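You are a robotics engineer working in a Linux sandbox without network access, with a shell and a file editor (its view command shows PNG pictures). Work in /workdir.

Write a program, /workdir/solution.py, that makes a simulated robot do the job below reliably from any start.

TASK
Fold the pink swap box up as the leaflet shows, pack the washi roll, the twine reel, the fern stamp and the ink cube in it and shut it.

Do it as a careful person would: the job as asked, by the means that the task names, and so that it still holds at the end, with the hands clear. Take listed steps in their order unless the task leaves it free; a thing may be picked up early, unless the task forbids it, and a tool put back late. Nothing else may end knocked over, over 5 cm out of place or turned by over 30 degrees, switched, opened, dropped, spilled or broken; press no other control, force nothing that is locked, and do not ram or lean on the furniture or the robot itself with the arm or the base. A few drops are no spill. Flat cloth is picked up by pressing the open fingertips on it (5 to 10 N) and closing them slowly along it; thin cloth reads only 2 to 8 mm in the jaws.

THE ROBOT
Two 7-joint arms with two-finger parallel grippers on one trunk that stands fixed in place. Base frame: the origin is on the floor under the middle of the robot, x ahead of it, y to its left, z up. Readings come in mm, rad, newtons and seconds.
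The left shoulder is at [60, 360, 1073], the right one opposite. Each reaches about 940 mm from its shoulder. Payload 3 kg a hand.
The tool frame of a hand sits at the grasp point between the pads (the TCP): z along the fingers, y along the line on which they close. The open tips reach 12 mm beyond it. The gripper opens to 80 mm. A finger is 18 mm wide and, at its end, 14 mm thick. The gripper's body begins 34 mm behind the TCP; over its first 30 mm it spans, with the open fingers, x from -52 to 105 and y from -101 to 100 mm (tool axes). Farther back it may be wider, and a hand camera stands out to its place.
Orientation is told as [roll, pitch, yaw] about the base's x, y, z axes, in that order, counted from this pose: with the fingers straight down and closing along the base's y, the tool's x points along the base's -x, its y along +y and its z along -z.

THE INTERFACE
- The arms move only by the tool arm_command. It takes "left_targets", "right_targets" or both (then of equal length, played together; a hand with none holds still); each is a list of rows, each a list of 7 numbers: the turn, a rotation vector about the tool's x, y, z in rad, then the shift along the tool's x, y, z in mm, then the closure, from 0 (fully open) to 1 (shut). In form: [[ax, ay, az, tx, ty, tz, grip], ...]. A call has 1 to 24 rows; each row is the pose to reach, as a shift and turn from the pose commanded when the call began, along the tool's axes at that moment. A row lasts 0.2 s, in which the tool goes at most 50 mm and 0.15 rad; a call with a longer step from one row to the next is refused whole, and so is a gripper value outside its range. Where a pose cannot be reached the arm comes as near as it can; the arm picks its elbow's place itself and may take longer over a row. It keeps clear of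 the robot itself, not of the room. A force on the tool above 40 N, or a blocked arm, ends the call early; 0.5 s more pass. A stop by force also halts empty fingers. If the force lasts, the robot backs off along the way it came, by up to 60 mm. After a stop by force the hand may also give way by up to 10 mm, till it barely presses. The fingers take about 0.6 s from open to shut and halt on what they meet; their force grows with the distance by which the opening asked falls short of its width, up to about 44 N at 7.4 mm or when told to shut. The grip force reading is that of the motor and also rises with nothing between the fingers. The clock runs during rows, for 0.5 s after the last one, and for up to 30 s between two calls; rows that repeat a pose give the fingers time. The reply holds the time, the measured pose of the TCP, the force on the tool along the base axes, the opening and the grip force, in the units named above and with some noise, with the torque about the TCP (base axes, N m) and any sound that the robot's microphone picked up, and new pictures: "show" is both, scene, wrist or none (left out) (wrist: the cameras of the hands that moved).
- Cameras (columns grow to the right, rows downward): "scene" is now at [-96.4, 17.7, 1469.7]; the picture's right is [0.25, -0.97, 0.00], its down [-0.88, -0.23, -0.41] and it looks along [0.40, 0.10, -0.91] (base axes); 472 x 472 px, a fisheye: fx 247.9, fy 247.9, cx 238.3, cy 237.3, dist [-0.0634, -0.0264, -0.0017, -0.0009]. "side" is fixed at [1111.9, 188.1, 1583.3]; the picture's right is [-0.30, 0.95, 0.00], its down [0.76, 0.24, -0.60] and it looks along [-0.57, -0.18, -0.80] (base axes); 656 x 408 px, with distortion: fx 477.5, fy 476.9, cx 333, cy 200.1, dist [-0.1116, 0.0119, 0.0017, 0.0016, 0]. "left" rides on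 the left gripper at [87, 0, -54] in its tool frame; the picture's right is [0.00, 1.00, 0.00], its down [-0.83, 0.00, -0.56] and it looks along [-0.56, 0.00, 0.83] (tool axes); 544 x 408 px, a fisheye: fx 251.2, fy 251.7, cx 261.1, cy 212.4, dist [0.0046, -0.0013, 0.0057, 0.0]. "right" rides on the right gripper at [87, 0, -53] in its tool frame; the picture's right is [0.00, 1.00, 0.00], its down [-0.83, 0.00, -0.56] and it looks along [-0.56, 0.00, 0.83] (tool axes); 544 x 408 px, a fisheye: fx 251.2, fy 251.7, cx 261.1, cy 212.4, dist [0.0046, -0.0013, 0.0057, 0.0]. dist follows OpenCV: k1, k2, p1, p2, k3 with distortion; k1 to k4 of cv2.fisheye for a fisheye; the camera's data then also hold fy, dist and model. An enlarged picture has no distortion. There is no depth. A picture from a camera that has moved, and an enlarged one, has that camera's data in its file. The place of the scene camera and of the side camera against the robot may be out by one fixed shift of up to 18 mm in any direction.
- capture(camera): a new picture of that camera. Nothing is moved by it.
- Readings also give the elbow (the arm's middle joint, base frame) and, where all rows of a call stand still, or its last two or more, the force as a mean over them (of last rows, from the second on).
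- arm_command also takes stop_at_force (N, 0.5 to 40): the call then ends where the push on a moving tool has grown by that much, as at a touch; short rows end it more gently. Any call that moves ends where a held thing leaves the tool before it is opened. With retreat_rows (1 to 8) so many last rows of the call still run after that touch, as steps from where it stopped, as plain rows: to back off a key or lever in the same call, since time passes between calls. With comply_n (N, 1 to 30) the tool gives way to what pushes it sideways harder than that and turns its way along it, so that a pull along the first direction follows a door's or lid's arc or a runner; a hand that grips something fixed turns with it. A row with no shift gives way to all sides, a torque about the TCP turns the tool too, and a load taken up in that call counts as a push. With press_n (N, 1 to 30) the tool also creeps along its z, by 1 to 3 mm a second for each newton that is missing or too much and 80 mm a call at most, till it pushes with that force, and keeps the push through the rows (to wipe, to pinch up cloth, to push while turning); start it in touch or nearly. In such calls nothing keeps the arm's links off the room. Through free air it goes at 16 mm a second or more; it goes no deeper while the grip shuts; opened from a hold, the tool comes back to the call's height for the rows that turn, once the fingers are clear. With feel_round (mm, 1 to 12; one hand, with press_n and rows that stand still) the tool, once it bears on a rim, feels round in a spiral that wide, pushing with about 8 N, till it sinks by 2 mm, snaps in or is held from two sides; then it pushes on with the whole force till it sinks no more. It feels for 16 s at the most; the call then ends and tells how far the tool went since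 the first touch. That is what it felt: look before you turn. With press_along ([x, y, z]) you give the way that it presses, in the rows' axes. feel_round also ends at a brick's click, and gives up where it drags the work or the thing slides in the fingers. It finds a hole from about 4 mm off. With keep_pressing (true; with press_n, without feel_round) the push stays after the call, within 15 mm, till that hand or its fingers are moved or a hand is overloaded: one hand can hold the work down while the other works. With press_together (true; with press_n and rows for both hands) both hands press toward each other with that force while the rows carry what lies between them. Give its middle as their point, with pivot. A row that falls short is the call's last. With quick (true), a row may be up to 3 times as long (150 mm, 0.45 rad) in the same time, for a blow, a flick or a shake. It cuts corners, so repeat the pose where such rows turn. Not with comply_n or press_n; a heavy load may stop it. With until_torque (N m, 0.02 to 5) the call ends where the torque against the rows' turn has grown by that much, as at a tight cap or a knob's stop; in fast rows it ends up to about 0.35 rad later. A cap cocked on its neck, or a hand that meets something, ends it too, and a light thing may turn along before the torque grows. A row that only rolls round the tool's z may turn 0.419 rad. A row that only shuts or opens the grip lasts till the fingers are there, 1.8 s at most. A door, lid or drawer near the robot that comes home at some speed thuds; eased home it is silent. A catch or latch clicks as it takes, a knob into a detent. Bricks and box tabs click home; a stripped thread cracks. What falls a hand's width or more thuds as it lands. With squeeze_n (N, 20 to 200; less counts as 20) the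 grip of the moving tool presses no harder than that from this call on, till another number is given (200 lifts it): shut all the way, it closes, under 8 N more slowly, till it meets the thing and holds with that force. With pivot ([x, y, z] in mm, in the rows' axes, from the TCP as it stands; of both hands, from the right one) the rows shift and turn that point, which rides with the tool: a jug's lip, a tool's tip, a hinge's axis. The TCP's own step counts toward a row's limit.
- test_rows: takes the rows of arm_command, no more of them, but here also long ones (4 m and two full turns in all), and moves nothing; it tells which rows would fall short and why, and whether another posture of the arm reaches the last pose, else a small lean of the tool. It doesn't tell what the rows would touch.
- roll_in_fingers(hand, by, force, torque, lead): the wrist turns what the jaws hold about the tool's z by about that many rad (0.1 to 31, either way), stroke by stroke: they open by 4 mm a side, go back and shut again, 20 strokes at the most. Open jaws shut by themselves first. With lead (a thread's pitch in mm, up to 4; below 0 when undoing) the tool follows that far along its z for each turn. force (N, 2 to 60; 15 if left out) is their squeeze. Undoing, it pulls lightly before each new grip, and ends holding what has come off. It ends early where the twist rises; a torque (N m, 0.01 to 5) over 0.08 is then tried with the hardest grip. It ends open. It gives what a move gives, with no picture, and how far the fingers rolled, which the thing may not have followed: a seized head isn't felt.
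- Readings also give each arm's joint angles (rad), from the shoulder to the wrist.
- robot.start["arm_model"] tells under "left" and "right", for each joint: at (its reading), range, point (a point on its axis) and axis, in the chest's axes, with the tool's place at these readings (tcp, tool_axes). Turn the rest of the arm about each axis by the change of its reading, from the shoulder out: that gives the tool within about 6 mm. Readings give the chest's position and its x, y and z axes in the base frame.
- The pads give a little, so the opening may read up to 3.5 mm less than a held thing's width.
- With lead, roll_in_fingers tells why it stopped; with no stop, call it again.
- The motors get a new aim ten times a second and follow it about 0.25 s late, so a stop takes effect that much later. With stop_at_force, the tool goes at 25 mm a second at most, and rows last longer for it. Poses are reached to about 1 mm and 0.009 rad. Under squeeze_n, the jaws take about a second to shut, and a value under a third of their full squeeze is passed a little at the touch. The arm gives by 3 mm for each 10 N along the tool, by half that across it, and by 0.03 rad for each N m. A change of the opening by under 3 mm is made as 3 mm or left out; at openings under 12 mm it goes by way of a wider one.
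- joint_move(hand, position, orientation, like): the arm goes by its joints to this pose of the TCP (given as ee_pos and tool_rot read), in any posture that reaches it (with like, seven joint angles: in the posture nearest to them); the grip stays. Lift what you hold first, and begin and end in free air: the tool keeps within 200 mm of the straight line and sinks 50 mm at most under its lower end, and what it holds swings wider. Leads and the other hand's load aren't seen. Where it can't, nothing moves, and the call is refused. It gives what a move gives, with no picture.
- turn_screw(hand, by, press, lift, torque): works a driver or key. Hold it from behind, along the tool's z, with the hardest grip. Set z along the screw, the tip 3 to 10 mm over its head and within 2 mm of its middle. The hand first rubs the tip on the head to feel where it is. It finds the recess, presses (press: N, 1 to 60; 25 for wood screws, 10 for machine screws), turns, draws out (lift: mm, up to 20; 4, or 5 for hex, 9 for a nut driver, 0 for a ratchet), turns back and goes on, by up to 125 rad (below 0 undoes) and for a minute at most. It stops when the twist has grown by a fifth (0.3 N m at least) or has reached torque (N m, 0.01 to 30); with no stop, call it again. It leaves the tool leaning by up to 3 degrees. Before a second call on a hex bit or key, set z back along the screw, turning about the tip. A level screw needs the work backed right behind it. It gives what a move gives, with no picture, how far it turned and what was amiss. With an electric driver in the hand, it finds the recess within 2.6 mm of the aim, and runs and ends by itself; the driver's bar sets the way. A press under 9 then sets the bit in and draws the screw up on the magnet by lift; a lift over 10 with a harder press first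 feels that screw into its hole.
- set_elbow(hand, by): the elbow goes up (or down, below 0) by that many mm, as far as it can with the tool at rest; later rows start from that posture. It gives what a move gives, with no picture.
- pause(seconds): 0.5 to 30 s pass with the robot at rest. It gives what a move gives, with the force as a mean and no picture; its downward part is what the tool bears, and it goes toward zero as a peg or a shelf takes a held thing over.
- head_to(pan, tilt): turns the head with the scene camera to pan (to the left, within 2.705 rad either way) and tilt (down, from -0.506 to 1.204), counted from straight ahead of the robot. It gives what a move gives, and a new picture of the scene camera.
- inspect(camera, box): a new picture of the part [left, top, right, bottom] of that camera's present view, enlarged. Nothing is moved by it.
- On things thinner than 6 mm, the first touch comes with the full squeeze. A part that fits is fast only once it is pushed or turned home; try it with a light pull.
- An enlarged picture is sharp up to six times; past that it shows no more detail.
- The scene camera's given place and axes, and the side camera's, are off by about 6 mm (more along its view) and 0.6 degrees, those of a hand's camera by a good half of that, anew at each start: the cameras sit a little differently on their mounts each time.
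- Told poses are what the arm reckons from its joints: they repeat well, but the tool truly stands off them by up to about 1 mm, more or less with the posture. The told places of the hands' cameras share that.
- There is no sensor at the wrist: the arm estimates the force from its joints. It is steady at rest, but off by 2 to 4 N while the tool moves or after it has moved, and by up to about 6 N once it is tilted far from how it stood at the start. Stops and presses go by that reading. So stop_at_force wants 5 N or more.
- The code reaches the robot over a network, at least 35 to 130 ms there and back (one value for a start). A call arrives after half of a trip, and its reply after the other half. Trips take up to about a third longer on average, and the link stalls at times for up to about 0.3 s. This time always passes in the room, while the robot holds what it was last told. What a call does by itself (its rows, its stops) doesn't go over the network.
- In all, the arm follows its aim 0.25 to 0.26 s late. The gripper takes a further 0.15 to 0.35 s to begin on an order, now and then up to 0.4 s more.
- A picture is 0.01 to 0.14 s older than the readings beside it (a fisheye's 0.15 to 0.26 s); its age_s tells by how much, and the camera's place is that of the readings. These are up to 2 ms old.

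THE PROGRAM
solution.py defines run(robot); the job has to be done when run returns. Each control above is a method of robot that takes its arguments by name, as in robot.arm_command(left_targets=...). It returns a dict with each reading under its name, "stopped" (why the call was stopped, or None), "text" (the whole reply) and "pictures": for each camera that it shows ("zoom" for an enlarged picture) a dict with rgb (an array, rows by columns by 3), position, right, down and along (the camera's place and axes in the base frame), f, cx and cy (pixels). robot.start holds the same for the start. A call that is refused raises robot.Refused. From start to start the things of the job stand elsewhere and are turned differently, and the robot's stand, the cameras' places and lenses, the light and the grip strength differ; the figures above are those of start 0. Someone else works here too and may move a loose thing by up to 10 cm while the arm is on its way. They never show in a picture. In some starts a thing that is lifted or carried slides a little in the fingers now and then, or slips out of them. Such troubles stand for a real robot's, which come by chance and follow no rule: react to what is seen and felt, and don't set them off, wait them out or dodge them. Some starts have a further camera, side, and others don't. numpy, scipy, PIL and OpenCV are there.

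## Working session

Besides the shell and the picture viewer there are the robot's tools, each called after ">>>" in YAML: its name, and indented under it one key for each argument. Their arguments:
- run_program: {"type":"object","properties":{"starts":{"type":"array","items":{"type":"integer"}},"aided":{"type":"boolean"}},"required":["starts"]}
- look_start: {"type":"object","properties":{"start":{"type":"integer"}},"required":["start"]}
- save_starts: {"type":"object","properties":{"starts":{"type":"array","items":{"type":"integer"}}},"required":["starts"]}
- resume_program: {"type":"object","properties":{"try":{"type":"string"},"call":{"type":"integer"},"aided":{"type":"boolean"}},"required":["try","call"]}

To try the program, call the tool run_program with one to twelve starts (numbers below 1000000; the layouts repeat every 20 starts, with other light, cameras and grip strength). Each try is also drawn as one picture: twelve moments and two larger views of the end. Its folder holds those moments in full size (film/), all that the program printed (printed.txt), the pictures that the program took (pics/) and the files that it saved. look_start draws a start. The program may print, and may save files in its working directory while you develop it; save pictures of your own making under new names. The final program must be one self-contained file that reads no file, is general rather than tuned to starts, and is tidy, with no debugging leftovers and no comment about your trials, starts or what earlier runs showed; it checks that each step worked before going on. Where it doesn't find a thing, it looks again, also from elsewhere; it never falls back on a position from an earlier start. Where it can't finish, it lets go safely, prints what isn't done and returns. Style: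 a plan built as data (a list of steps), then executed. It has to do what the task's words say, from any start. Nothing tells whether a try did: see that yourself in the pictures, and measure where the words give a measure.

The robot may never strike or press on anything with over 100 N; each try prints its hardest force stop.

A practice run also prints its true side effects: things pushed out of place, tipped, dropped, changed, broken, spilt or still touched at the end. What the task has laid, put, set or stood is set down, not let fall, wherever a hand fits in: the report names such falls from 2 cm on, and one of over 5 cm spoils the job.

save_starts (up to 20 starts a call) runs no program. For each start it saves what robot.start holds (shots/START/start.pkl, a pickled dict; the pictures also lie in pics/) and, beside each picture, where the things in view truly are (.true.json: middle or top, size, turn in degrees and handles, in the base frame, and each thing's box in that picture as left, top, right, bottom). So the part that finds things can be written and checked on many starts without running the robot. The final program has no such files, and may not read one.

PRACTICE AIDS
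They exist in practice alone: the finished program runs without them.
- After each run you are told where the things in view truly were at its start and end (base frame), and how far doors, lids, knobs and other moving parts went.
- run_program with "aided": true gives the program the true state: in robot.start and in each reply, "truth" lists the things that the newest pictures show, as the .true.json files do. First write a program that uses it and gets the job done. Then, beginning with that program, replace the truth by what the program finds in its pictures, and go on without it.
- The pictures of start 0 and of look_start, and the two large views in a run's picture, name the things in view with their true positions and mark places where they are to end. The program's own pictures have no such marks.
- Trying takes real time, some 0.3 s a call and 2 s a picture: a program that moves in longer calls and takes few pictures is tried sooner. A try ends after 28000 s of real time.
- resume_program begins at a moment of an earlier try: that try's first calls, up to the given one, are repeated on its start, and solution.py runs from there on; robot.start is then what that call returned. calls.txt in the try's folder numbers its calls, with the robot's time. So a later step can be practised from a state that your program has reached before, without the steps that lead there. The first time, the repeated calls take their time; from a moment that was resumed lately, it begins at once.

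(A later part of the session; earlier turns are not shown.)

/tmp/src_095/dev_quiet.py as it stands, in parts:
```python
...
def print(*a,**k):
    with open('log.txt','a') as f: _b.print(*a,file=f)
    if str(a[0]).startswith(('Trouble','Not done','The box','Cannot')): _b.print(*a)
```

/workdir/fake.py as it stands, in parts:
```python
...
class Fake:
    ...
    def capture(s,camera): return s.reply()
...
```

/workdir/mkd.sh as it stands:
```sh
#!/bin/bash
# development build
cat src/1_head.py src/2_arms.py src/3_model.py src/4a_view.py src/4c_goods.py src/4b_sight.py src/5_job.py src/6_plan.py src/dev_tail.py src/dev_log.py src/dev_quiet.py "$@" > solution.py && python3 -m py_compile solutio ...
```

```bash
cd /workdir && cat src/3_model.py | sed -n 1,145p; ls runs/095_start498868/pics | tail -40; grep -n "" runs/095_start465505/calls.txt | sed -n 80,135p
```

```text
# ---------------------------------------------------------------------------------------------- the box

CARD = 2.8
FLOOR_X, FLOOR_Y = 74.0, 79.0               # from the middle to the creases round the floor
WALL, WALL_TOP = 43.5, 6.0
LID_X, LID_LENGTH = 70.0, 145.5
SIDE_WIDTH, WING_WIDTH, TUCK_WIDTH = 42.0, 33.5, 35.0
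EAR_Y = 75.5
RIM = WALL + CARD                           # height of the standing walls
FRONT_MIDDLE = -FLOOR_Y + WALL_TOP / 2      # y of the middle of the double front wall


class Panel(NamedTuple):
    """A part of the flat blank; it folds up about the line from hinge along axis."""
    parent: Optional[str]
    hinge: tuple
    axis: tuple
    outline: tuple


def both_halves(*points):
    return points + tuple((-x, y) for x, y in reversed(points))


def build_panels():
    panels = {
        'floor': Panel(None, (0, 0), (1, 0), both_halves((74, -79), (74, 79))),
        'front wall': Panel('floor', (0, -79), (-1, 0), both_halves((75, -122), (75, -79))),
        'wall top': Panel('front wall', (0, -122), (-1, 0), both_halves((71, -128), (71, -122))),
        'inner wall': Panel('wall top', (0, -128), (-1, 0), both_halves(
            (22, -167.7), (24, -170.5), (57, -170.5), (59, -167.7), (68, -167.7), (70.7, -128))),
        'back wall': Panel('floor', (0, 79), (1, 0), both_halves((73, 79), (73, 122.5))),
        'lid': Panel('back wall', (0, 122.5), (1, 0), both_halves((70, 122.5), (70, 269.5))),
        'tuck': Panel('lid', (0, 269.5), (1, 0), both_halves((65, 269.5), (52.5, 304))),
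    }
    far = {
        'side': Panel('floor', (74, 0), (0, -1), ((74, -75), (116, -75), (116, 76), (74, 76))),
        'front ear': Panel('{} side', (0, -75), (-1, 0),
                           ((77, -75), (77, -129.3), (104.3, -129.3), (114, -110.5), (114, -75))),
        'back ear': Panel('{} side', (0, 76), (1, 0),
                          ((77, 76), (114, 76), (114, 107), (104, 126.3), (77, 126.3))),
        'wing': Panel('lid', (70, 0), (0, -1), ((70, 130), (76, 131.5), (82, 135.5), (89, 143), (96, 153.5),
                                                (103.5, 167), (103.5, 249.5), (70, 262.5))),
    }
    for name, p in far.items():
        for side, s in (('far', 1), ('near', -1)):
            panels[f'{side} {name}'] = Panel(p.parent.format(side), (s * p.hinge[0], p.hinge[1]),
                                             (p.axis[0], s * p.axis[1]),
                                             tuple((s * x, y) for x, y in p.outline[::s]))
    return panels


PANELS = build_panels()


class Looks(NamedTuple):
    """Colours as the logarithms of red, green and blue, counted from those of the tray."""
    bands: tuple                            # of the side: lower and upper height, how far it stands back, and colour
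    top: tuple
    marks: tuple = ()                       # ellipses on the top: half axes, turn and colour
    underside: Optional[tuple] = None       # where it is unlike the top


class Item(NamedTuple):
    """One of the goods: its size and looks, and where and with which yaw of the hand it is set in the box."""
    name: str
    length: float
    width: float                            # the size that the jaws close on
    height: float
    period: float                           # the least turn that leaves it as it was; 0 for a round thing
    looks: Looks
    slot: tuple
    slot_yaw: float

    def ways_to_lie(self):
        """Its own axes as it stands upright, and as it rests on each of the faces that are unlike its foot."""
        on_end = [turn(y=90)] if self.length > self.width else []
        upside_down = [turn(x=180)] if self.looks.underside else []
        return [np.eye(3), turn(x=90)] + on_end + upside_down


WHITE, GREY, WOOD, BOX_PINK = (0.05, 0.08, 0.05), (-0.8, -0.8, -0.8), (-0.55, -0.8, -1.1), (-0.15, -0.6, -0.45)
ITEMS = (
    Item('washi roll', 45, 45, 20, 0, slot=(-28, 37), slot_yaw=155, looks=Looks(
        bands=((0, 20, 0, (-1.4, -0.8, -0.8)),),
        top=(-0.7, -0.2, -0.15), marks=((16, 16, 0, WHITE), (14, 14, 0, GREY)))),
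    Item('twine reel', 36, 36, 30, 0, slot=(29, 38), slot_yaw=25, looks=Looks(
        bands=((0, 3, 0, WOOD), (3, 27, 2.5, (-0.7, -1.4, -1.35)), (27, 30, 0, WOOD)),
        top=(0.0, -0.2, -0.48))),
    Item('fern stamp', 47.5, 33.5, 22, 180, slot=(29, -23), slot_yaw=180, looks=Looks(
        bands=((0, 3, 1, (-0.9, -1.6, -1.65)), (3, 22, 0, WOOD)),
        top=(0.16, 0.05, -0.18), marks=((22, 6.5, 31, (-0.4, -0.5, -0.7)),), underside=(-0.55, -1.4, -1.45))),
    Item('ink cube', 33, 33, 21, 90, slot=(-30, -23), slot_yaw=180, looks=Looks(
        bands=((0, 10, 0.5, (-1.45, -1.45, -1.4)), (10, 21, 0, (-0.9, -1.2, -1.4))),
        top=(-0.58, -0.9, -1.15), marks=((13.5, 13.5, 0, WHITE),), underside=(-1.2, -1.2, -1.1))),
)
FOOT = 3.5                                  # the goods stand about this high: on the tray or on the card
TRAY_RIM = 12.0
TRAY_HALF, GOODS_HALF = 85.0, 40.0          # from the tray's middle to its rim and to the rows of goods
COMPASS = np.column_stack((cos(np.arange(0, 360, 5)), sin(np.arange(0, 360, 5))))
CUBE = np.array(list(product((-1, 1), repeat=3)))
DRUM = np.array([(x, y, z) for x, y in COMPASS for z in (-1, 1)])


class Spot(NamedTuple):
    """Where and how an item lies: its middle, and its own axes along length, width and height."""
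    item: Item
    middle: np.ndarray
    axes: Optional[np.ndarray] = None       # None while it may lean or lie in any way

    @property
    def hull(self):
        """Points on its edges, counted from its middle; with no axes, points that enclose it however it lies."""
        half = vec(self.item.length, self.item.width, self.item.height) / 2
        corners = (CUBE if self.item.period else DRUM) * half
        return DRUM * np.linalg.norm(corners[0]) if self.axes is None else corners @ self.axes.T

    @property
    def height(self):
        return np.ptp(self.hull[:, 2])

    @property
    def top(self):
        return self.middle[2] + self.height / 2

    @property
    def is_upright(self):
        return self.axes is not None and self.axes[2, 2] > 0.9

    @property
    def rolls(self):
        return not self.item.period and not self.is_upright

    def width(self, yaw):
        """Its size between the jaws of a hand with this yaw."""
        return np.ptp(self.hull @ turn(z=yaw)[:, 1])

    def gap_to(self, points):
        """How far points lie outside its outline as seen from above."""
        return ((points - self.middle[:2]) @ COMPASS.T - (self.hull[:, :2] @ COMPASS.T).max(axis=0)).max(axis=-1)

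    def moved(self, shift=(0, 0, 0), yaw=0.0):
        return Spot(self.item, self.middle + shift, None if self.axes is None else turn(z=yaw) @ self.axes)


620_right.json
620_right.png
629_right.json
629_right.png
635_left.json
635_left.png
636_right.json
636_right.png
637_zoom.json
637_zoom.png
647_left.json
647_left.png
648_right.json
648_right.png
649_zoom.json
649_zoom.png
652_zoom.json
652_zoom.png
665_left.json
665_left.png
666_right.json
666_right.png
667_zoom.json
667_zoom.png
673_zoom.json
673_zoom.png
698_left.json
698_left.png
699_right.json
699_right.png
700_zoom.json
700_zoom.png
706_zoom.json
706_zoom.png
722_left.json
722_left.png
723_right.json
723_right.png
724_zoom.json
724_zoom.png
80:80 137.9 s arm_command
81:81 139.1 s arm_command
82:82 140.1 s joint_move
83:83 141.2 s joint_move
84:84 141.2 s capture
85:85 141.3 s capture
86:86 141.4 s inspect
87:87 146.1 s arm_command
88:88 147.5 s arm_command
89:89 147.5 s inspect
90:90 148.9 s arm_command
91:91 150.3 s arm_command
92:92 152.2 s arm_command
93:93 153.4 s arm_command
94:94 154.7 s arm_command
95:95 156.1 s arm_command
96:96 157.7 s arm_command
97:97 159.8 s arm_command
98:98 161.1 s arm_command
99:99 162.9 s arm_command
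100:100 164.6 s arm_command
101:101 168.2 s arm_command
102:102 169.1 s arm_command
103:103 170.2 s arm_command
104:104 171.2 s joint_move
105:105 172.4 s joint_move
106:106 172.5 s capture
107:107 172.5 s capture
108:108 172.6 s inspect
109:109 177.6 s arm_command
110:110 178.9 s arm_command
111:111 180.1 s arm_command
112:112 180.1 s inspect
113:113 181.5 s arm_command
114:114 183.0 s arm_command
115:115 185.1 s arm_command
116:116 186.3 s arm_command
117:117 187.4 s arm_command
118:118 189.4 s arm_command
119:119 190.3 s arm_command
120:120 192.5 s arm_command
121:121 194.4 s arm_command
122:122 198.6 s arm_command
123:123 211.1 s pause
124:124 213.1 s arm_command
125:125 214.2 s arm_command
126:126 215.4 s arm_command
127:127 217.1 s arm_command
128:128 220.6 s arm_command
129:129 221.6 s arm_command
130:130 222.9 s arm_command
131:131 224.3 s joint_move
132:132 224.3 s capture
133:133 224.4 s capture
134:134 224.5 s inspect
135:135 231.6 s arm_command
```

```bash
cd /workdir && ./mkd.sh && echo built
```

```text
built
```

>>> run_program:
  starts: [465505,498868]
  aided: true

```text
start 465505: the program ran to its end; ended at 1229 s after 735 calls; force stops 0; side effects: none; picture: runs/096_start465505/film.png
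truly, at the start (base frame, mm): pink swap box middle [502.0, 80.0, 761.0], turned -1.0 degrees; washi roll middle [419.0, -237.0, 774.0], turned 30.0 degrees; pink swap box inside top [502.0, 82.0, 763.0], turned -1.0 degrees; twine reel middle [488.0, -197.0, 779.0], turned 30.0 degrees; fern stamp middle [459.0, -307.0, 775.0], turned 34.0 degrees; ink cube middle [528.0, -267.0, 774.0], turned 25.0 degrees; box leaflet middle [715.0, 200.0, 883.0], turned -90.0 degrees; pink swap box right side middle [598.0, 78.0, 761.0], turned to 0.0 degrees (shut 90.0, open 0.0); pink swap box right back ear middle [600.0, 178.0, 761.0], turned to 0.0 degrees (shut 90.0, open 0.0); cream goods tray middle [474.0, -252.0, 766.0], turned 30.0 degrees; pink swap box back wall middle [504.0, 181.0, 761.0], turned to -0.0 degrees (shut 90.0, open 0.0); pink swap box right front ear middle [595.0, -25.0, 761.0], turned to -0.0 degrees (shut 90.0, open 0.0); pink swap box right lid wing middle [592.0, 277.0, 761.0], turned to 0.0 degrees (shut 90.0, open 0.0); pink swap box front wall middle [500.0, -20.0, 761.0], turned to -0.0 degrees (shut 90.0, open 0.0); pink swap box lid middle [506.0, 277.0, 761.0], turned to 0.0 degrees (shut 90.0, open 0.0); pink swap box left side middle [406.0, 82.0, 761.0], turned to 0.0 degrees (shut 90.0, open 0.0)
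truly, at the end (base frame, mm): pink swap box middle [486.0, 139.0, 761.0], turned -5.0 degrees; washi roll middle [462.0, 179.0, 773.0], turned 90.0 degrees; pink swap box inside top [486.0, 141.0, 763.0], turned -5.0 degrees; twine reel middle [519.0, 174.0, 778.0], turned -40.0 degrees; fern stamp middle [512.0, 112.0, 774.0], turned -4.0 degrees; ink cube middle [453.0, 119.0, 773.0], turned 85.0 degrees; pink swap box wall top middle [480.0, 64.0, 805.0], turned to 90.0 degrees (shut 90.0, open 0.0); pink swap box front wall middle [479.0, 60.0, 783.0], turned to 89.3 degrees (shut 90.0, open 0.0); pink swap box inner wall middle [480.0, 67.0, 783.0], turned to 89.0 degrees (shut 90.0, open 0.0); pink swap box right front ear middle [527.0, 60.0, 783.0], turned to 89.5 degrees (shut 90.0, open 0.0); pink swap box left front ear middle [433.0, 68.0, 783.0], turned to 89.5 degrees (shut 90.0, open 0.0); pink swap box lid flap middle [481.0, 75.0, 783.0], turned to 102.8 degrees (shut 90.0, open 0.0); pink swap box lid middle [487.0, 144.0, 802.0], turned to 91.4 degrees (shut 90.0, open 0.0); pink swap box back wall middle [493.0, 218.0, 783.0], turned to 90.6 degrees (shut 90.0, open 0.0); pink swap box right back ear middle [542.0, 211.0, 783.0], turned to 90.0 degrees (shut 90.0, open 0.0); pink swap box left back ear middle [443.0, 219.0, 783.0], turned to 90.0 degrees (shut 90.0, open 0.0)
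truly, parts that move: pink swap box right side turns from 90 (shut) to 0 (open) degrees: 0 at the start, 0 to 140.6 on the way, 89.2 at the end; pink swap box right back ear turns from 90 (shut) to 0 (open) degrees: 0 at the start, -13.1 to 151.8 on the way, 90 at the end; pink swap box back wall turns from 90 (shut) to 0 (open) degrees: -0 at the start, -1.1 to 90.6 on the way, 90.6 at the end; pink swap box right front ear turns from 90 (shut) to 0 (open) degrees: -0 at the start, -13.1 to 150.4 on the way, 89.5 at the end; pink swap box right lid wing turns from 90 (shut) to 0 (open) degrees: 0 at the start, 0 to 99.6 on the way, 87.4 at the end; pink swap box front wall turns from 90 (shut) to 0 (open) degrees: -0 at the start, -0 to 90.7 on the way, 89.3 at the end; pink swap box lid turns from 90 (shut) to 0 (open) degrees: 0 at the start, -0.4 to 91.4 on the way, 91.4 at the end; pink swap box left side turns from 90 (shut) to 0 (open) degrees: 0 at the start, 0 to 140.2 on the way, 89.3 at the end
The box is folded, packed and shut.

start 498868: the program ran to its end; ended at 1053 s after 630 calls; force stops 0; side effects: none; picture: runs/096_start498868/film.png
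truly, at the start (base frame, mm): pink swap box middle [650.0, 86.0, 761.0], turned -2.0 degrees; washi roll middle [677.0, -186.0, 774.0], turned -105.0 degrees; pink swap box inside top [650.0, 88.0, 763.0], turned -2.0 degrees; twine reel middle [657.0, -263.0, 779.0], turned -105.0 degrees; fern stamp middle [600.0, -166.0, 775.0], turned -101.0 degrees; ink cube middle [580.0, -243.0, 774.0], turned -110.0 degrees; pink swap box back wall middle [654.0, 187.0, 761.0], turned to -0.0 degrees (shut 90.0, open 0.0); pink swap box left back ear middle [559.0, 190.0, 761.0], turned to 0.0 degrees (shut 90.0, open 0.0); pink swap box left side middle [555.0, 90.0, 761.0], turned to 0.0 degrees (shut 90.0, open 0.0); cream goods tray middle [629.0, -214.0, 766.0], turned -105.0 degrees; pink swap box right back ear middle [749.0, 183.0, 761.0], turned to 0.0 degrees (shut 90.0, open 0.0); pink swap box right side middle [746.0, 83.0, 761.0], turned to 0.0 degrees (shut 90.0, open 0.0); pink swap box lid middle [658.0, 283.0, 761.0], turned to 0.0 degrees (shut 90.0, open 0.0); box leaflet middle [865.0, 250.0, 883.0], turned -90.0 degrees; pink swap box left lid wing middle [572.0, 289.0, 761.0], turned to 0.0 degrees (shut 90.0, open 0.0); pink swap box front wall middle [646.0, -14.0, 761.0], turned to -0.0 degrees (shut 90.0, open 0.0)
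truly, at the end (base frame, mm): pink swap box middle [583.0, 137.0, 761.0], turned -4.0 degrees; washi roll middle [553.0, 176.0, 773.0], turned -44.0 degrees; pink swap box inside top [583.0, 139.0, 763.0], turned -4.0 degrees; twine reel middle [616.0, 172.0, 778.0], turned -173.0 degrees; fern stamp middle [611.0, 109.0, 774.0], turned 177.0 degrees; ink cube middle [552.0, 115.0, 773.0], turned 176.0 degrees; pink swap box wall top middle [578.0, 61.0, 805.0], turned to 90.1 degrees (shut 90.0, open 0.0); pink swap box front wall middle [578.0, 58.0, 783.0], turned to 89.3 degrees (shut 90.0, open 0.0); pink swap box inner wall middle [578.0, 65.0, 783.0], turned to 89.0 degrees (shut 90.0, open 0.0); pink swap box left front ear middle [531.0, 64.0, 783.0], turned to 89.5 degrees (shut 90.0, open 0.0); pink swap box right front ear middle [625.0, 58.0, 783.0], turned to 89.5 degrees (shut 90.0, open 0.0); pink swap box lid flap middle [579.0, 72.0, 781.0], turned to 103.0 degrees (shut 90.0, open 0.0); pink swap box lid middle [583.0, 141.0, 801.0], turned to 92.1 degrees (shut 90.0, open 0.0); pink swap box back wall middle [588.0, 216.0, 783.0], turned to 90.6 degrees (shut 90.0, open 0.0); pink swap box left back ear middle [538.0, 216.0, 783.0], turned to 90.0 degrees (shut 90.0, open 0.0); pink swap box right back ear middle [638.0, 209.0, 783.0], turned to 90.0 degrees (shut 90.0, open 0.0)
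truly, parts that move: pink swap box back wall turns from 90 (shut) to 0 (open) degrees: -0 at the start, -1.1 to 90.6 on the way, 90.6 at the end; pink swap box left back ear turns from 90 (shut) to 0 (open) degrees: 0 at the start, -8.7 to 154.4 on the way, 90 at the end; pink swap box left side turns from 90 (shut) to 0 (open) degrees: 0 at the start, 0 to 138.6 on the way, 89.4 at the end; pink swap box right back ear turns from 90 (shut) to 0 (open) degrees: 0 at the start, -13.4 to 151 on the way, 90 at the end; pink swap box right side turns from 90 (shut) to 0 (open) degrees: 0 at the start, 0 to 140.8 on the way, 89.4 at the end; pink swap box lid turns from 90 (shut) to 0 (open) degrees: 0 at the start, -0.4 to 92.1 on the way, 92.1 at the end; pink swap box left lid wing turns from 90 (shut) to 0 (open) degrees: 0 at the start, 0 to 106.2 on the way, 87.4 at the end; pink swap box front wall turns from 90 (shut) to 0 (open) degrees: -0 at the start, -0.1 to 90.7 on the way, 89.3 at the end
The box is folded, packed and shut.
```

```bash
cd /workdir && cat > solution.py <<'E'
def run(robot):
    print(robot.start['text'][:1800])
    for c in ('scene','right','left'):
        r=robot.capture(camera=c)
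    t=r.get('truth') or []
    for x in (t['things'] if isinstance(t,dict) else t):
        if 'swap box ' not in x['name'] or 'side' in x['name']: print(x['name'],x.get('centre'),x.get('yaw'),x.get('tilt'),x.get('now'))
E
ls runs/095_start465505/pics | sed -n 1,60p | grep png | tr '\n' ' '; sed -n 1,60p runs/096_start465505/log.txt | cut -c1-200
```

```text
000_left.png 000_right.png 000_scene.png 000_side.png 001_scene.png 003_right.png 005_left.png 009_left.png 011_left.png 014_right.png 018_right.png 020_right.png 022_zoom.png 027_zoom.png 040_right.png 043_right.png 045_right.png 049_left.png 050_right.png 051_zoom.png 055_zoom.png 078_left.png 079_right.png 080_zoom.png 084_zoom.png 104_left.png 105_right.png 106_zoom.png 110_zoom.png 129_left.png 0 find the blank and the table
   calib from [13.   5.   1.3] err [ 0.8 -0.6 -0.1] z 762.9 [ 3.3 -0.8  3.5  0.3  0.3 -0.2] [ 2.   4.   2.3  0.2  0.3 -0.5] [ 0.5  0.3  7.9 -0.1  0.1 -0.2]
   calib from [ 0.8 -0.6 -0.1] err [ 0.9 -0.4  0. ] z 760.1 [ 2.9 -2.3  5.8  0.3  0.2 -0.1] [ 1.4  2.8  4.7  0.2  0.2 -0.5] [ 0.8  1.5 10.1 -0.1  0.2 -0.2]
54 find the goods
   edge 351.9 0.0
   v2 goods washi 128 0.93 [ 0.4  0.5 -0.4] tilt 0
   v3 goods twine 128 0.95 [-0.1  0.  -0.4] tilt 0
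   v4 goods fern  128 0.51 [ 31.9 118.5  -0.4] tilt 0
   v5 goods ink c 128 0.82 [-0.1  2.   0.1] tilt 0
   v6 goods fern  128 0.39 [ 14.9 161.5  -0.4] tilt 0
   v7 goods fern  128 0.84 [-0.1  0.5 -0.4] tilt 0
   tray_end -136
   v8 [502.6  79.8  -1.3] [ 0.6 -0.2  0.2] fit 0.95 1s 
70 fold the far side up
70 slide the blank into place
   v9 [437.4 170.5  -4.4] [ 0.4 -0.5 -0. ] fit 0.96 1s 
   v10 [403.5 169.2  -4.7] [ 0.4 -0.2 -0.2] fit 0.96 1s 
   v11 [398.6 169.5  -3.1] [ 0.6 -0.5 -0.2] fit 0.94 1s 
   v12 [395.6 170.8  -1.3] [ 0.6 -0.2  0.2] fit 0.94 1s 
   v13 [391.2 174.    1.5] [ 0.6  0.  -0.3] fit 0.94 3s far_side=84 far_front_ear=1(0) far_back_ear=2(0)
254 fold the near side up
   v14 [398.2 173.    4. ] [0.5 0.  0.1] fit 0.97 3s near_side=83 near_front_ear=0(-1) near_back_ear=-1
310 fold the front ears in
   v15 [398.3 173.6   4.1] [ 0.3 -0.1 -0.3] fit 0.96 4s far_side=72 near_side=73 far_front_ear=81(81) near_front_ear=88(89)
360 fold the back ears in
360 bring the back ears within reach
   v16 [447.6 168.1   4.2] [ 0.6  0.2 -0.1] fit 0.95 1s 
   v17 [468.9 171.1   1.6] [-0.1  0.2  0.1] fit 0.97 1s 
   v18 [469.2 171.1   1.7] [ 0.6  0.1 -0.1] fit 0.94 3s far_side=73 near_side=72 far_back_ear=89 near_back_ear=90
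476 square the sides
   v19 [469.4 170.9   1.7] [ 0.4 -0.1  0.2] fit 0.93 2s far_side=84 near_side=84
507 raise the front wall
507 bring the front over the table's edge
   v20 [416.7 169.   -2.9] [ 0.7  0.1 -0. ] fit 0.93 1s 
   v21 [396.9 169.3  -2. ] [ 0.6  0.3 -0.2] fit 0.96 1s 
   v22 [397.  169.8  -2. ] [ 0.4  0.8 -0.2] fit 0.93 4s front_wall=46(46) wall_top=54(44) inner_wall=-3(9)
611 roll the front wall over
   v23 [398.1 169.4  -2. ] [1.1 0.4 0.2] fit 0.89 3s front_wall=87(89) far_side=89 near_side=88 far_front_ear=81(90)
671 press its tabs home
   v24 [397.7 169.4  -2.1] [0.7 0.4 0.1] fit 0.91 1s far_front_ear=81(90)
696 raise the back wall
696 slide the box into place
   v25 [395.7  60.2  -0.5] [0.9 0.2 0. ] fit 0.90 2s back_wall=2 lid=-2(-0) far_front_ear=81(90)
   v26 [396.5  60.3  -1.2] [ 1.5  0.3 -0.4] fit 0.94 3s back_wall=8 lid=4(6) far_front_ear=81(90)
776 fold the far wing in
   v27 [396.2  60.6  -1. ] [ 1.2 -0.4 -0.3] fit 0.94 4s back_wall=9 lid=5(6) far_front_ear=81(90) far_wing=53(52)
818 fold the tuck in
   v28 [392.4  59.7  -1.4] [ 0.4 -0.3  0. ] fit 0.82 4s back_wall=11 lid=3(7) tuck=111(103) far_front_ear=81(90)
871 fold the near wing in
871 slide the box into place
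   v29 [434.8  59.9  -0.7] [0.8 0.9 0.1] fit 0.92 3s back_wall=11 lid=5(7) far_front_ear=81(90)
   v30 [439.4  71.3   0.2] [0.4 0.3 0.2] fit 0.90 5s back_wall=11 lid=4(6) tuck=91(96) far_front_ear=81(90) near_wing=58(56)
934 pack the washi roll
934 slide the box into place
   v31 [482.8  60.   -0.7] [-0.2  0.   0. ] fit 0.93 3s back_wall=11 lid=4(7) far_front_ear=81(90)
   v32 goods washi 0 0.91 [ 0.4  0.5 -0.4] tilt 0
   v33 goods washi 0 0.84 [0.3 0.3 0.6] tilt 0
   v34 [483.1  60.3  -0.6] [0.1 0.3 0.1] fit 0.90 1s far_front_ear=81(90)
987 pack the twine reel
   v35 goods twine 0 0.57 [ 5.9  9.  -0.4] tilt 0
```

>>> resume_program:
  try: "095_start465505"
  call: 100
  aided: true

```text
start 465505: the program ran to its end; ended at 165 s after 3 calls; force stops 0; side effects: none; picture: runs/097_start465505/film.png
truly, at the start (base frame, mm): pink swap box middle [502.0, 80.0, 761.0], turned -1.0 degrees; washi roll middle [419.0, -237.0, 774.0], turned 30.0 degrees; pink swap box inside top [502.0, 82.0, 763.0], turned -1.0 degrees; twine reel middle [488.0, -197.0, 779.0], turned 30.0 degrees; fern stamp middle [459.0, -307.0, 775.0], turned 34.0 degrees; ink cube middle [528.0, -267.0, 774.0], turned 25.0 degrees; box leaflet middle [715.0, 200.0, 883.0], turned -90.0 degrees; pink swap box right side middle [598.0, 78.0, 761.0], turned to 0.0 degrees (shut 90.0, open 0.0); pink swap box right back ear middle [600.0, 178.0, 761.0], turned to 0.0 degrees (shut 90.0, open 0.0); cream goods tray middle [474.0, -252.0, 766.0], turned 30.0 degrees; pink swap box back wall middle [504.0, 181.0, 761.0], turned to -0.0 degrees (shut 90.0, open 0.0); pink swap box right front ear middle [595.0, -25.0, 761.0], turned to -0.0 degrees (shut 90.0, open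 0.0); pink swap box right lid wing middle [592.0, 277.0, 761.0], turned to 0.0 degrees (shut 90.0, open 0.0); pink swap box front wall middle [500.0, -20.0, 761.0], turned to -0.0 degrees (shut 90.0, open 0.0); pink swap box lid middle [506.0, 277.0, 761.0], turned to 0.0 degrees (shut 90.0, open 0.0); pink swap box left side middle [406.0, 82.0, 761.0], turned to 0.0 degrees (shut 90.0, open 0.0)
truly, at the end (base frame, mm): pink swap box middle [395.0, 170.0, 762.0], turned -1.0 degrees; washi roll middle [419.0, -237.0, 774.0], turned 30.0 degrees; pink swap box inside top [395.0, 172.0, 763.0], turned -1.0 degrees; twine reel middle [488.0, -197.0, 779.0], turned 30.0 degrees; fern stamp middle [459.0, -307.0, 775.0], turned 34.0 degrees; ink cube middle [528.0, -267.0, 774.0], turned 25.0 degrees; pink swap box front wall middle [393.0, 70.0, 762.0], turned to -0.0 degrees (shut 90.0, open 0.0); pink swap box wall top middle [392.0, 45.0, 762.0], turned to 0.1 degrees (shut 90.0, open 0.0); pink swap box inner wall middle [391.0, 20.0, 762.0], turned to -0.0 degrees (shut 90.0, open 0.0); pink swap box lid middle [400.0, 367.0, 761.0], turned to 0.0 degrees (shut 90.0, open 0.0); pink swap box back wall middle [398.0, 271.0, 762.0], turned to -0.0 degrees (shut 90.0, open 0.0); pink swap box right front ear middle [488.0, 65.0, 762.0], turned to 0.0 degrees (shut 90.0, open 0.0); pink swap box right lid wing middle [486.0, 367.0, 762.0], turned to 0.0 degrees (shut 90.0, open 0.0); pink swap box left front ear middle [297.0, 70.0, 762.0], turned to 0.0 degrees (shut 90.0, open 0.0); pink swap box left lid wing middle [314.0, 371.0, 762.0], turned to 0.0 degrees (shut 90.0, open 0.0); pink swap box right back ear middle [493.0, 268.0, 762.0], turned to 0.0 degrees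 (shut 90.0, open 0.0)
truly, parts that move: pink swap box right side turns from 90 (shut) to 0 (open) degrees: 0 at the start, 0 to 0 on the way, 0 at the end; pink swap box right back ear turns from 90 (shut) to 0 (open) degrees: 0 at the start, 0 to 0 on the way, 0 at the end; pink swap box back wall turns from 90 (shut) to 0 (open) degrees: -0 at the start, -0 to -0 on the way, -0 at the end; pink swap box right front ear turns from 90 (shut) to 0 (open) degrees: -0 at the start, -0 to -0 on the way, 0 at the end; pink swap box right lid wing turns from 90 (shut) to 0 (open) degrees: 0 at the start, 0 to 0 on the way, 0 at the end; pink swap box front wall turns from 90 (shut) to 0 (open) degrees: -0 at the start, -0 to -0 on the way, -0 at the end; pink swap box lid turns from 90 (shut) to 0 (open) degrees: 0 at the start, 0 to 0 on the way, 0 at the end; pink swap box left side turns from 90 (shut) to 0 (open) degrees: 0 at the start, 0 to 0 on the way, 0 at the end
t: 164.6
left_ee_pos: [400.9, 320.6, 922.2]
left_tool_rot: [0.0, -0.005, 0.014]
left_contact_force: [0.1, -1.2, 3.3]
left_wrist_torque: [0.12, 0.03, -0.16]
left_width: 79.9
left_grasp_force: 0.1
left_joint angles: [-0.08, -0.361, 0.225, 2.889, 0.14, 0.604, 0.03]
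left_elbow: [25.0, 339.0, 1397.0]
right_ee_pos: [403.5, 68.5, 918.0]
right_tool_rot: [-0.002, -0.004, 1.571]
right_contact_force: [0.6, 1.3, 0.2]
right_wrist_torque: [-0.25, 0.24, -0.08]
right_width: 60.1
right_grasp_force: 0.0
right_joint angles: [0.572, 0.23, 0.323, 2.217, -0.11, 0.707, -0.599]
right_elbow: [170.1, -258.0, 1362.9]
right joints allow a turn about the tool's z of: [2.793, -3.665]
chest position: [-0.1, -0.0, 1073.0]
chest axes: [[1.0, 0.0, 0.0], [0.0, 1.0, 0.0], [0.0, 0.0, 1.0]]
head pan, tilt: [0.201, 0.951]
pink swap box [395.0, 170.0, 762.0] -1.0 0 None
washi roll [419.0, -237.0, 774.0] 30.0 0 None
pink swap box inside None -1.0 None None
twine reel [488.0, -197.0, 779.0] 30.0 0 None
fern stamp [459.0, -307.0, 775.0] 34.0 0 None
ink cube [528.0, -267.0, 774.0] 25.0 0 None
```

```bash
cd /workdir && sed -n 133,185p runs/095_start465505/calls.txt | tr '\n' ';'; echo; grep -n -A22 "== fold the near side" runs/096_start465505/trace.txt | cut -c1-220
```

```text
133 224.4 s capture;134 224.5 s inspect;135 231.6 s arm_command;136 232.8 s arm_command;137 236.3 s arm_command;138 237.4 s arm_command;139 237.5 s inspect;140 238.9 s arm_command;141 240.3 s arm_command;142 242.3 s arm_command;143 243.4 s arm_command;144 244.6 s arm_command;145 245.6 s arm_command;146 249.2 s arm_command;147 250.3 s arm_command;148 252.1 s arm_command;149 253.4 s arm_command;150 257.0 s arm_command;151 260.5 s arm_command;152 261.6 s joint_move;153 261.7 s capture;154 261.7 s capture;155 261.8 s inspect;156 269.1 s arm_command;157 270.3 s arm_command;158 273.6 s arm_command;159 274.8 s arm_command;160 274.8 s inspect;161 276.2 s arm_command;162 277.7 s arm_command;163 279.6 s arm_command;164 280.8 s arm_command;165 281.9 s arm_command;166 282.9 s arm_command;167 288.2 s arm_command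;168 305.8 s pause;169 308.0 s arm_command;170 308.9 s arm_command;171 310.1 s arm_command;172 311.8 s arm_command;173 313.0 s arm_command;174 313.9 s arm_command;175 317.5 s arm_command;176 321.0 s arm_command;177 322.1 s joint_move;178 322.1 s capture;179 322.2 s capture;180 322.3 s inspect;181 329.6 s arm_command;182 331.0 s arm_command;183 331.0 s inspect;184 332.4 s arm_command;185 333.8 s arm_command;
111:== fold the near side up
112-260.8 fold_flap:1331 r [-154.6 -130.1  150.8] F[-0.9  1.4  0.2] w0.0 q0.63,-0.11,0.56,2.64,-0.21,0.53,-1.81 
113-261.9 fold_flap:1331 r [-155.3 -130.5   90. ] F[-1.2  1.4 -0.3] w0.0 q0.59,0.10,0.54,2.63,-0.55,0.41,-1.54 
114-265.5 fold_flap:1332 l [ 29.1  36.1 149.2] F[ 0.9 -0.6  1.7] w67.8 q0.22,-0.06,0.13,2.52,0.14,0.97,-2.87 
115-266.6 fold_flap:1332 l [29.8 36.9 60. ] F[-0.7 -0.2  2. ] w67.8 q0.22,0.17,0.13,2.54,0.14,0.72,-2.88 
116-268.0 fold_flap:1332 l [29.7 36.9 10.3] F[ 0.1 -0.8  2.6] w67.8 q0.22,0.32,0.13,2.53,0.13,0.60,-2.88 
117-269.5 fold_flap:1332 l [29.7 36.8  5.9] F[-0.1 -0.9  3.6] w67.8 q0.22,0.33,0.13,2.52,0.13,0.58,-2.88 stopped in row 4 (left hand): the force on the tool changed by as much
118-271.4 fold_flap:1332 l [30.  36.7  5.5] F[-5.9  0.8 21.7] w67.6 q0.22,0.34,0.13,2.52,0.12,0.58,-2.88 
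119-272.7 fold_flap:1333 r [-133.6  -55.7   24.1] F[0.4 2.3 1.1] w0.0 q0.94,0.46,0.30,2.30,-1.33,0.63,-0.78 
120-273.8 fold_flap:1334 r [-133.9  -55.7  -21.2] F[0.4 0.3 1.6] w0.0 q0.96,0.58,0.27,2.24,-1.44,0.62,-0.67 
121-274.7 fold_flap:1339 r [-117.4  -55.7  -21.4] F[-0.4  0.2  0.7] w0.0 q0.95,0.59,0.25,2.22,-1.45,0.61,-0.69 
122-281.0 fold_flap:1344 r [-44.7 -54.9  20.3] F[-10.9  -0.6   2.3] w0.0 q0.83,0.52,0.24,2.19,-1.36,0.56,-0.91 
123-295.7 fold_flap:1346 r [-101.4  -56.5   22.5] F[-0.4  1.4  0.7] w0.0 q0.89,0.48,0.28,2.26,-1.35,0.61,-0.81 
124-296.6 fold_flap:1347 r [-134.1  -56.1   23.5] F[-1.   0.   0.6] w0.0 q0.93,0.46,0.31,2.30,-1.33,0.63,-0.77 
125-297.9 fold_flap:1348 r [-154.6 -130.    89.9] F[-0.8  0.7  0. ] w0.0 q0.59,0.10,0.53,2.63,-0.55,0.40,-1.54 
126-299.6 stand_back:1093 l [ 30.1  37.4 142.2] F[0.  0.4 1.2] w67.8 q0.19,-0.04,0.16,2.53,0.14,0.95,-2.87 
127-300.8 stand_back:1093 r [-154.3 -129.4  150.8] F[-1.  -0.1  0.4] w0.0 q0.60,-0.11,0.58,2.64,-0.19,0.53,-1.82 
128-301.7 stand_back:1095 l [ 30.2  37.1 149.8] F[0.1 1.5 0.8] w67.8 q0.19,-0.06,0.16,2.52,0.14,0.97,-2.87 
129-305.3 stand_back:1095 l [ 88.8 240.4 159.4] F[-1.6 -2.2  2.8] w77.7 q-0.13,-0.15,-0.00,2.65,0.01,0.64,-1.69 
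130-308.8 stand_back:1095 r [   0.4 -181.3  160.3] F[-0.6  1.1  0.7] w79.9 q0.39,0.04,0.42,2.42,-0.04,0.69,-0.76 
131-== fold the front ears in
132-315.0 pin_end:1085 l [ 12.5 102.2 149.9] F[-0.5 -0.1  1.3] w59.6 q0.18,-0.32,-0.06,2.88,0.74,0.63,-1.99 
133-316.1 pin_end:1085 l [ 12.9 102.7  60.9] F[-1.5 -0.3  3.4] w59.6 q0.29,0.02,-0.10,2.80,1.17,0.46,-2.40 
```

>>> resume_program:
  try: "095_start465505"
  call: 146
  aided: true

```text
start 465505: the program ran to its end; ended at 249 s after 3 calls; force stops 1, the hardest at 40 N; side effects: swap box is still touched; swap box back is still touched; swap box left side is still touched; picture: runs/098_start465505/film.png
truly, at the start (base frame, mm): pink swap box middle [502.0, 80.0, 761.0], turned -1.0 degrees; washi roll middle [419.0, -237.0, 774.0], turned 30.0 degrees; pink swap box inside top [502.0, 82.0, 763.0], turned -1.0 degrees; twine reel middle [488.0, -197.0, 779.0], turned 30.0 degrees; fern stamp middle [459.0, -307.0, 775.0], turned 34.0 degrees; ink cube middle [528.0, -267.0, 774.0], turned 25.0 degrees; box leaflet middle [715.0, 200.0, 883.0], turned -90.0 degrees; pink swap box right side middle [598.0, 78.0, 761.0], turned to 0.0 degrees (shut 90.0, open 0.0); pink swap box right back ear middle [600.0, 178.0, 761.0], turned to 0.0 degrees (shut 90.0, open 0.0); cream goods tray middle [474.0, -252.0, 766.0], turned 30.0 degrees; pink swap box back wall middle [504.0, 181.0, 761.0], turned to -0.0 degrees (shut 90.0, open 0.0); pink swap box right front ear middle [595.0, -25.0, 761.0], turned to -0.0 degrees (shut 90.0, open 0.0); pink swap box right lid wing middle [592.0, 277.0, 761.0], turned to 0.0 degrees (shut 90.0, open 0.0); pink swap box front wall middle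 [500.0, -20.0, 761.0], turned to -0.0 degrees (shut 90.0, open 0.0); pink swap box lid middle [506.0, 277.0, 761.0], turned to 0.0 degrees (shut 90.0, open 0.0); pink swap box left side middle [406.0, 82.0, 761.0], turned to 0.0 degrees (shut 90.0, open 0.0)
truly, at the end (base frame, mm): pink swap box middle [403.0, 170.0, 764.0], turned 5.0 degrees; washi roll middle [419.0, -237.0, 774.0], turned 30.0 degrees; pink swap box inside top [403.0, 172.0, 766.0], turned 5.0 degrees; twine reel middle [488.0, -197.0, 779.0], turned 30.0 degrees; fern stamp middle [459.0, -307.0, 775.0], turned 34.0 degrees; ink cube middle [528.0, -267.0, 774.0], turned 25.0 degrees; pink swap box left side middle [317.0, 162.0, 784.0], turned to 50.3 degrees (shut 90.0, open 0.0); pink swap box right side middle [480.0, 177.0, 783.0], turned to 83.2 degrees (shut 90.0, open 0.0); pink swap box left front ear middle [326.0, 60.0, 784.0], turned to 0.0 degrees (shut 90.0, open 0.0); pink swap box back wall middle [394.0, 271.0, 765.0], turned to 0.6 degrees (shut 90.0, open 0.0); pink swap box right back ear middle [471.0, 277.0, 783.0], turned to 0.1 degrees (shut 90.0, open 0.0); pink swap box front wall middle [412.0, 70.0, 764.0], turned to 0.1 degrees (shut 90.0, open 0.0); pink swap box left back ear middle [308.0, 262.0, 784.0], turned to 0.0 degrees (shut 90.0, open 0.0); pink swap box wall top middle [415.0, 45.0, 765.0], turned to 0.1 degrees (shut 90.0, open 0.0); pink swap box right front ear middle [489.0, 75.0, 783.0], turned to 0.1 degrees (shut 90.0, open 0.0); pink swap box inner wall middle [417.0, 21.0, 765.0], turned to -0.0 degrees (shut 90.0, open 0.0)
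truly, parts that move: pink swap box right side turns from 90 (shut) to 0 (open) degrees: 0 at the start, 0 to 140.2 on the way, 83.2 at the end; pink swap box right back ear turns from 90 (shut) to 0 (open) degrees: 0 at the start, -12.2 to 0.1 on the way, 0.1 at the end; pink swap box back wall turns from 90 (shut) to 0 (open) degrees: -0 at the start, -1 to 0.6 on the way, 0.6 at the end; pink swap box right front ear turns from 90 (shut) to 0 (open) degrees: -0 at the start, -12.2 to 3.1 on the way, 0.1 at the end; pink swap box right lid wing turns from 90 (shut) to 0 (open) degrees: 0 at the start, 0 to 0 on the way, 0 at the end; pink swap box front wall turns from 90 (shut) to 0 (open) degrees: -0 at the start, -0 to 4.7 on the way, 0.1 at the end; pink swap box lid turns from 90 (shut) to 0 (open) degrees: 0 at the start, 0 to 0 on the way, -0 at the end; pink swap box left side turns from 90 (shut) to 0 (open) degrees: 0 at the start, 0 to 50.4 on the way, 50.3 at the end
t: 249.2
left_ee_pos: [429.9, 209.4, 778.7]
left_tool_rot: [0.002, -0.302, -3.109]
left_contact_force: [1.6, 0.5, 6.3]
left_wrist_torque: [-0.03, -0.19, -0.11]
left_width: 68.9
left_grasp_force: 0.1
left_joint angles: [0.225, 0.335, 0.124, 2.513, 0.133, 0.579, -2.88]
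left_elbow: [234.0, 309.0, 1345.0]
right_ee_pos: [296.9, 115.2, 799.2]
right_tool_rot: [-0.007, 0.522, -3.126]
right_contact_force: [-2.1, -0.1, 1.3]
right_wrist_torque: [-0.07, 0.09, -0.23]
right_width: 0.0
right_grasp_force: 22.2
right_joint angles: [0.894, 0.464, 0.26, 2.258, -1.332, 0.59, -0.843]
right_elbow: [177.1, -181.0, 1319.9]
right joints allow a turn about the tool's z of: [2.967, -2.793]
chest position: [0.0, -0.0, 1073.0]
chest axes: [[1.0, 0.0, -0.0001], [0.0, 1.0, 0.0], [0.0001, 0.0, 1.0]]
head pan, tilt: [0.201, 0.951]
stops so far: 1, the hardest at 40 N
stopped in row 15 (left hand): the force on the tool passed its limit at 40 N (the readings are from after the stop); the commanded pose is now the measured one
pink swap box [403.0, 170.0, 764.0] 5.0 2 None
washi roll [419.0, -237.0, 774.0] 30.0 0 None
pink swap box inside None 5.0 None None
twine reel [488.0, -197.0, 779.0] 30.0 0 None
fern stamp [459.0, -307.0, 775.0] 34.0 0 None
ink cube [528.0, -267.0, 774.0] 25.0 0 None
pink swap box left side [317.0, 162.0, 785.0] None None 50.3
pink swap box right side [480.0, 177.0, 783.0] None None 83.2
```

```bash
cd /workdir && ls runs/095_start498868/pics | grep png | tail -62 | tr '\n' ' '; echo; grep -n -E "capture|inspect" runs/095_start498868/calls.txt | tail -62 | cut -d: -f2 | tr '\n' ';'; echo; sed -n 600,660p runs/095_start498868/calls.txt | tr '\n' ';'
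```

```text
450_right.png 451_zoom.png 455_zoom.png 477_left.png 478_right.png 479_zoom.png 485_zoom.png 504_left.png 505_right.png 506_zoom.png 509_zoom.png 519_left.png 520_right.png 521_zoom.png 524_right.png 529_zoom.png 534_right.png 538_left.png 539_right.png 540_zoom.png 544_right.png 549_zoom.png 554_right.png 558_left.png 559_right.png 560_zoom.png 563_right.png 568_zoom.png 577_left.png 578_right.png 579_zoom.png 582_zoom.png 590_left.png 591_right.png 592_zoom.png 595_right.png 605_right.png 609_left.png 610_right.png 611_zoom.png 614_right.png 617_right.png 620_right.png 629_right.png 635_left.png 636_right.png 637_zoom.png 647_left.png 648_right.png 649_zoom.png 652_zoom.png 665_left.png 666_right.png 667_zoom.png 673_zoom.png 698_left.png 699_right.png 700_zoom.png 706_zoom.png 722_left.png 723_right.png 724_zoom.png 
401 691.9 s capture;402 692.0 s inspect;406 701.4 s inspect;427 748.1 s capture;428 748.2 s capture;429 748.3 s inspect;434 759.0 s inspect;453 789.5 s capture;454 789.5 s capture;455 789.6 s inspect;458 797.6 s inspect;467 812.2 s capture;468 812.2 s capture;469 812.3 s inspect;472 817.9 s capture;477 828.6 s inspect;482 834.6 s capture;486 839.7 s capture;487 839.8 s capture;488 839.9 s inspect;491 844.0 s capture;496 855.2 s inspect;501 862.3 s capture;505 867.5 s capture;506 867.5 s capture;507 867.6 s inspect;510 870.9 s capture;515 882.5 s inspect;523 893.2 s capture;524 893.3 s capture;525 893.4 s inspect;528 899.3 s inspect;536 913.4 s capture;537 913.5 s capture;538 913.5 s inspect;541 920.3 s capture;550 939.5 s capture;554 947.7 s capture;555 947.8 s capture;556 947.9 s inspect;559 951.7 s capture;562 954.9 s capture;565 959.1 s capture;574 977.4 s capture;579 984.8 s capture;580 984.9 s capture;581 985.0 s inspect;591 1005.5 s capture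;592 1005.6 s capture;593 1005.6 s inspect;596 1012.5 s inspect;609 1030.3 s capture;610 1030.4 s capture;611 1030.5 s inspect;616 1036.7 s inspect;641 1083.8 s capture;642 1083.9 s capture;643 1084.0 s inspect;648 1097.3 s inspect;664 1123.6 s capture;665 1123.7 s capture;666 1123.7 s inspect;
600 1017.6 s arm_command;601 1018.8 s arm_command;602 1019.9 s arm_command;603 1021.1 s arm_command;604 1022.2 s arm_command;605 1023.7 s arm_command;606 1025.1 s arm_command;607 1028.6 s arm_command;608 1030.3 s arm_command;609 1030.3 s capture;610 1030.4 s capture;611 1030.5 s inspect;612 1032.9 s arm_command;613 1034.0 s arm_command;614 1035.7 s arm_command;615 1036.7 s arm_command;616 1036.7 s inspect;617 1038.1 s arm_command;618 1039.7 s arm_command;619 1041.6 s arm_command;620 1042.7 s arm_command;621 1044.0 s arm_command;622 1049.4 s arm_command;623 1052.5 s arm_command;624 1055.8 s arm_command;625 1056.8 s arm_command;626 1057.7 s arm_command;627 1059.8 s arm_command;628 1061.3 s arm_command;629 1062.5 s arm_command;630 1065.1 s arm_command;631 1067.2 s arm_command;632 1069.0 s arm_command;633 1070.7 s arm_command;634 1072.9 s arm_command;635 1075.0 s arm_command;636 1076.3 s arm_command;637 1077.5 s arm_command;638 1080.1 s arm_command;639 1082.3 s arm_command;640 1083.8 s joint_move;641 1083.8 s capture;642 1083.9 s capture;643 1084.0 s inspect;644 1091.5 s arm_command;645 1092.6 s arm_command;646 1096.1 s arm_command;647 1097.2 s arm_command;648 1097.3 s inspect;649 1099.7 s arm_command;650 1100.6 s arm_command;651 1101.3 s arm_command;652 1104.5 s arm_command;653 1108.4 s arm_command;654 1109.6 s arm_command;655 1110.7 s arm_command;656 1112.1 s arm_command;657 1113.2 s arm_command;658 1114.2 s arm_command;659 1115.7 s arm_command;660 1116.8 s arm_command;
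```

>>> resume_program:
  try: "095_start498868"
  call: 514
  aided: true

```text
start 498868: the program ran to its end; ended at 883 s after 3 calls; force stops 0; side effects: swap fern is still touched; picture: runs/099_start498868/film.png
truly, at the start (base frame, mm): pink swap box middle [650.0, 86.0, 761.0], turned -2.0 degrees; washi roll middle [677.0, -186.0, 774.0], turned -105.0 degrees; pink swap box inside top [650.0, 88.0, 763.0], turned -2.0 degrees; twine reel middle [657.0, -263.0, 779.0], turned -105.0 degrees; fern stamp middle [600.0, -166.0, 775.0], turned -101.0 degrees; ink cube middle [580.0, -243.0, 774.0], turned -110.0 degrees; pink swap box back wall middle [654.0, 187.0, 761.0], turned to -0.0 degrees (shut 90.0, open 0.0); pink swap box left back ear middle [559.0, 190.0, 761.0], turned to 0.0 degrees (shut 90.0, open 0.0); pink swap box left side middle [555.0, 90.0, 761.0], turned to 0.0 degrees (shut 90.0, open 0.0); cream goods tray middle [629.0, -214.0, 766.0], turned -105.0 degrees; pink swap box right back ear middle [749.0, 183.0, 761.0], turned to 0.0 degrees (shut 90.0, open 0.0); pink swap box right side middle [746.0, 83.0, 761.0], turned to 0.0 degrees (shut 90.0, open 0.0); pink swap box lid middle [658.0, 283.0, 761.0], turned to 0.0 degrees (shut 90.0, open 0.0); box leaflet middle [865.0, 250.0, 883.0], turned -90.0 degrees; pink swap box left lid wing middle [572.0, 289.0, 761.0], turned to 0.0 degrees (shut 90.0, open 0.0); pink swap box front wall middle [646.0, -14.0, 761.0], turned to -0.0 degrees (shut 90.0, open 0.0)
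truly, at the end (base frame, mm): pink swap box middle [628.0, 130.0, 761.0], turned -8.0 degrees; washi roll middle [602.0, 170.0, 773.0], turned -48.0 degrees; pink swap box inside top [629.0, 131.0, 763.0], turned -8.0 degrees; twine reel middle [663.0, 163.0, 778.0], turned -177.0 degrees; fern stamp middle [610.0, 38.0, 809.0], turned -180.0 degrees; ink cube middle [567.0, -215.0, 774.0], turned -114.0 degrees; pink swap box wall top middle [618.0, 55.0, 805.0], turned to 87.5 degrees (shut 90.0, open 0.0); pink swap box front wall middle [617.0, 51.0, 783.0], turned to 90.7 degrees (shut 90.0, open 0.0); pink swap box inner wall middle [618.0, 59.0, 783.0], turned to 91.5 degrees (shut 90.0, open 0.0); pink swap box left front ear middle [571.0, 62.0, 783.0], turned to 91.0 degrees (shut 90.0, open 0.0); pink swap box right front ear middle [665.0, 48.0, 783.0], turned to 91.0 degrees (shut 90.0, open 0.0); pink swap box left side middle [555.0, 140.0, 783.0], turned to 89.1 degrees (shut 90.0, open 0.0); pink swap box right side middle [702.0, 119.0, 783.0], turned to 89.1 degrees (shut 90.0, open 0.0); pink swap box left lid wing middle [577.0, 332.0, 799.0], turned to 54.2 degrees (shut 90.0, open 0.0); pink swap box lid flap middle [665.0, 386.0, 820.0], turned to 97.4 degrees (shut 90.0, open 0.0); pink swap box lid middle [655.0, 321.0, 786.0], turned to 6.5 degrees (shut 90.0, open 0.0)
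truly, parts that move: pink swap box back wall turns from 90 (shut) to 0 (open) degrees: -0 at the start, -1.1 to 7.7 on the way, 7.7 at the end; pink swap box left back ear turns from 90 (shut) to 0 (open) degrees: 0 at the start, -10.4 to 153 on the way, 89.1 at the end; pink swap box left side turns from 90 (shut) to 0 (open) degrees: 0 at the start, 0 to 139.3 on the way, 89.1 at the end; pink swap box right back ear turns from 90 (shut) to 0 (open) degrees: 0 at the start, -12.9 to 149.3 on the way, 87 at the end; pink swap box right side turns from 90 (shut) to 0 (open) degrees: 0 at the start, 0 to 140.6 on the way, 89.1 at the end; pink swap box lid turns from 90 (shut) to 0 (open) degrees: 0 at the start, -0.3 to 32.5 on the way, 6.5 at the end; pink swap box left lid wing turns from 90 (shut) to 0 (open) degrees: 0 at the start, 0 to 103.3 on the way, 54.2 at the end; pink swap box front wall turns from 90 (shut) to 0 (open) degrees: -0 at the start, -0 to 90.7 on the way, 90.7 at the end
t: 882.5
left_ee_pos: [579.4, 299.5, 930.8]
left_tool_rot: [0.0, -0.002, -1.566]
left_contact_force: [0.6, -1.5, 1.0]
left_wrist_torque: [0.21, 0.15, 0.01]
left_width: 79.9
left_grasp_force: 0.1
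left_joint angles: [0.052, 0.131, 0.063, 2.302, -0.01, 0.709, -1.443]
left_elbow: [183.0, 348.0, 1375.0]
right_ee_pos: [612.8, 38.2, 821.1]
right_tool_rot: [0.021, -0.017, 0.009]
right_contact_force: [-5.3, -6.4, 29.5]
right_wrist_torque: [0.37, 0.04, 0.05]
right_width: 38.3
right_grasp_force: 19.0
right_joint angles: [0.916, 0.757, -0.333, 1.677, 0.349, 0.74, 0.405]
right_elbow: [248.0, -159.1, 1248.9]
right joints allow a turn about the tool's z of: [1.92, -4.712]
chest position: [-0.6, -0.2, 1073.1]
chest axes: [[1.0, 0.0, 0.0007], [0.0, 1.0, 0.0002], [-0.0007, -0.0002, 1.0]]
head pan, tilt: [0.202, 0.951]
pink swap box [628.0, 130.0, 761.0] -8.0 0 None
washi roll [602.0, 170.0, 773.0] -48.0 0 None
pink swap box inside None -8.0 None None
twine reel [663.0, 163.0, 778.0] -177.0 0 None
fern stamp [610.0, 38.0, 809.0] -180.0 32 None
ink cube [567.0, -215.0, 774.0] -114.0 0 None
pink swap box left side [555.0, 140.0, 783.0] None None 89.1
pink swap box right side [702.0, 119.0, 783.0] None None 89.1
```

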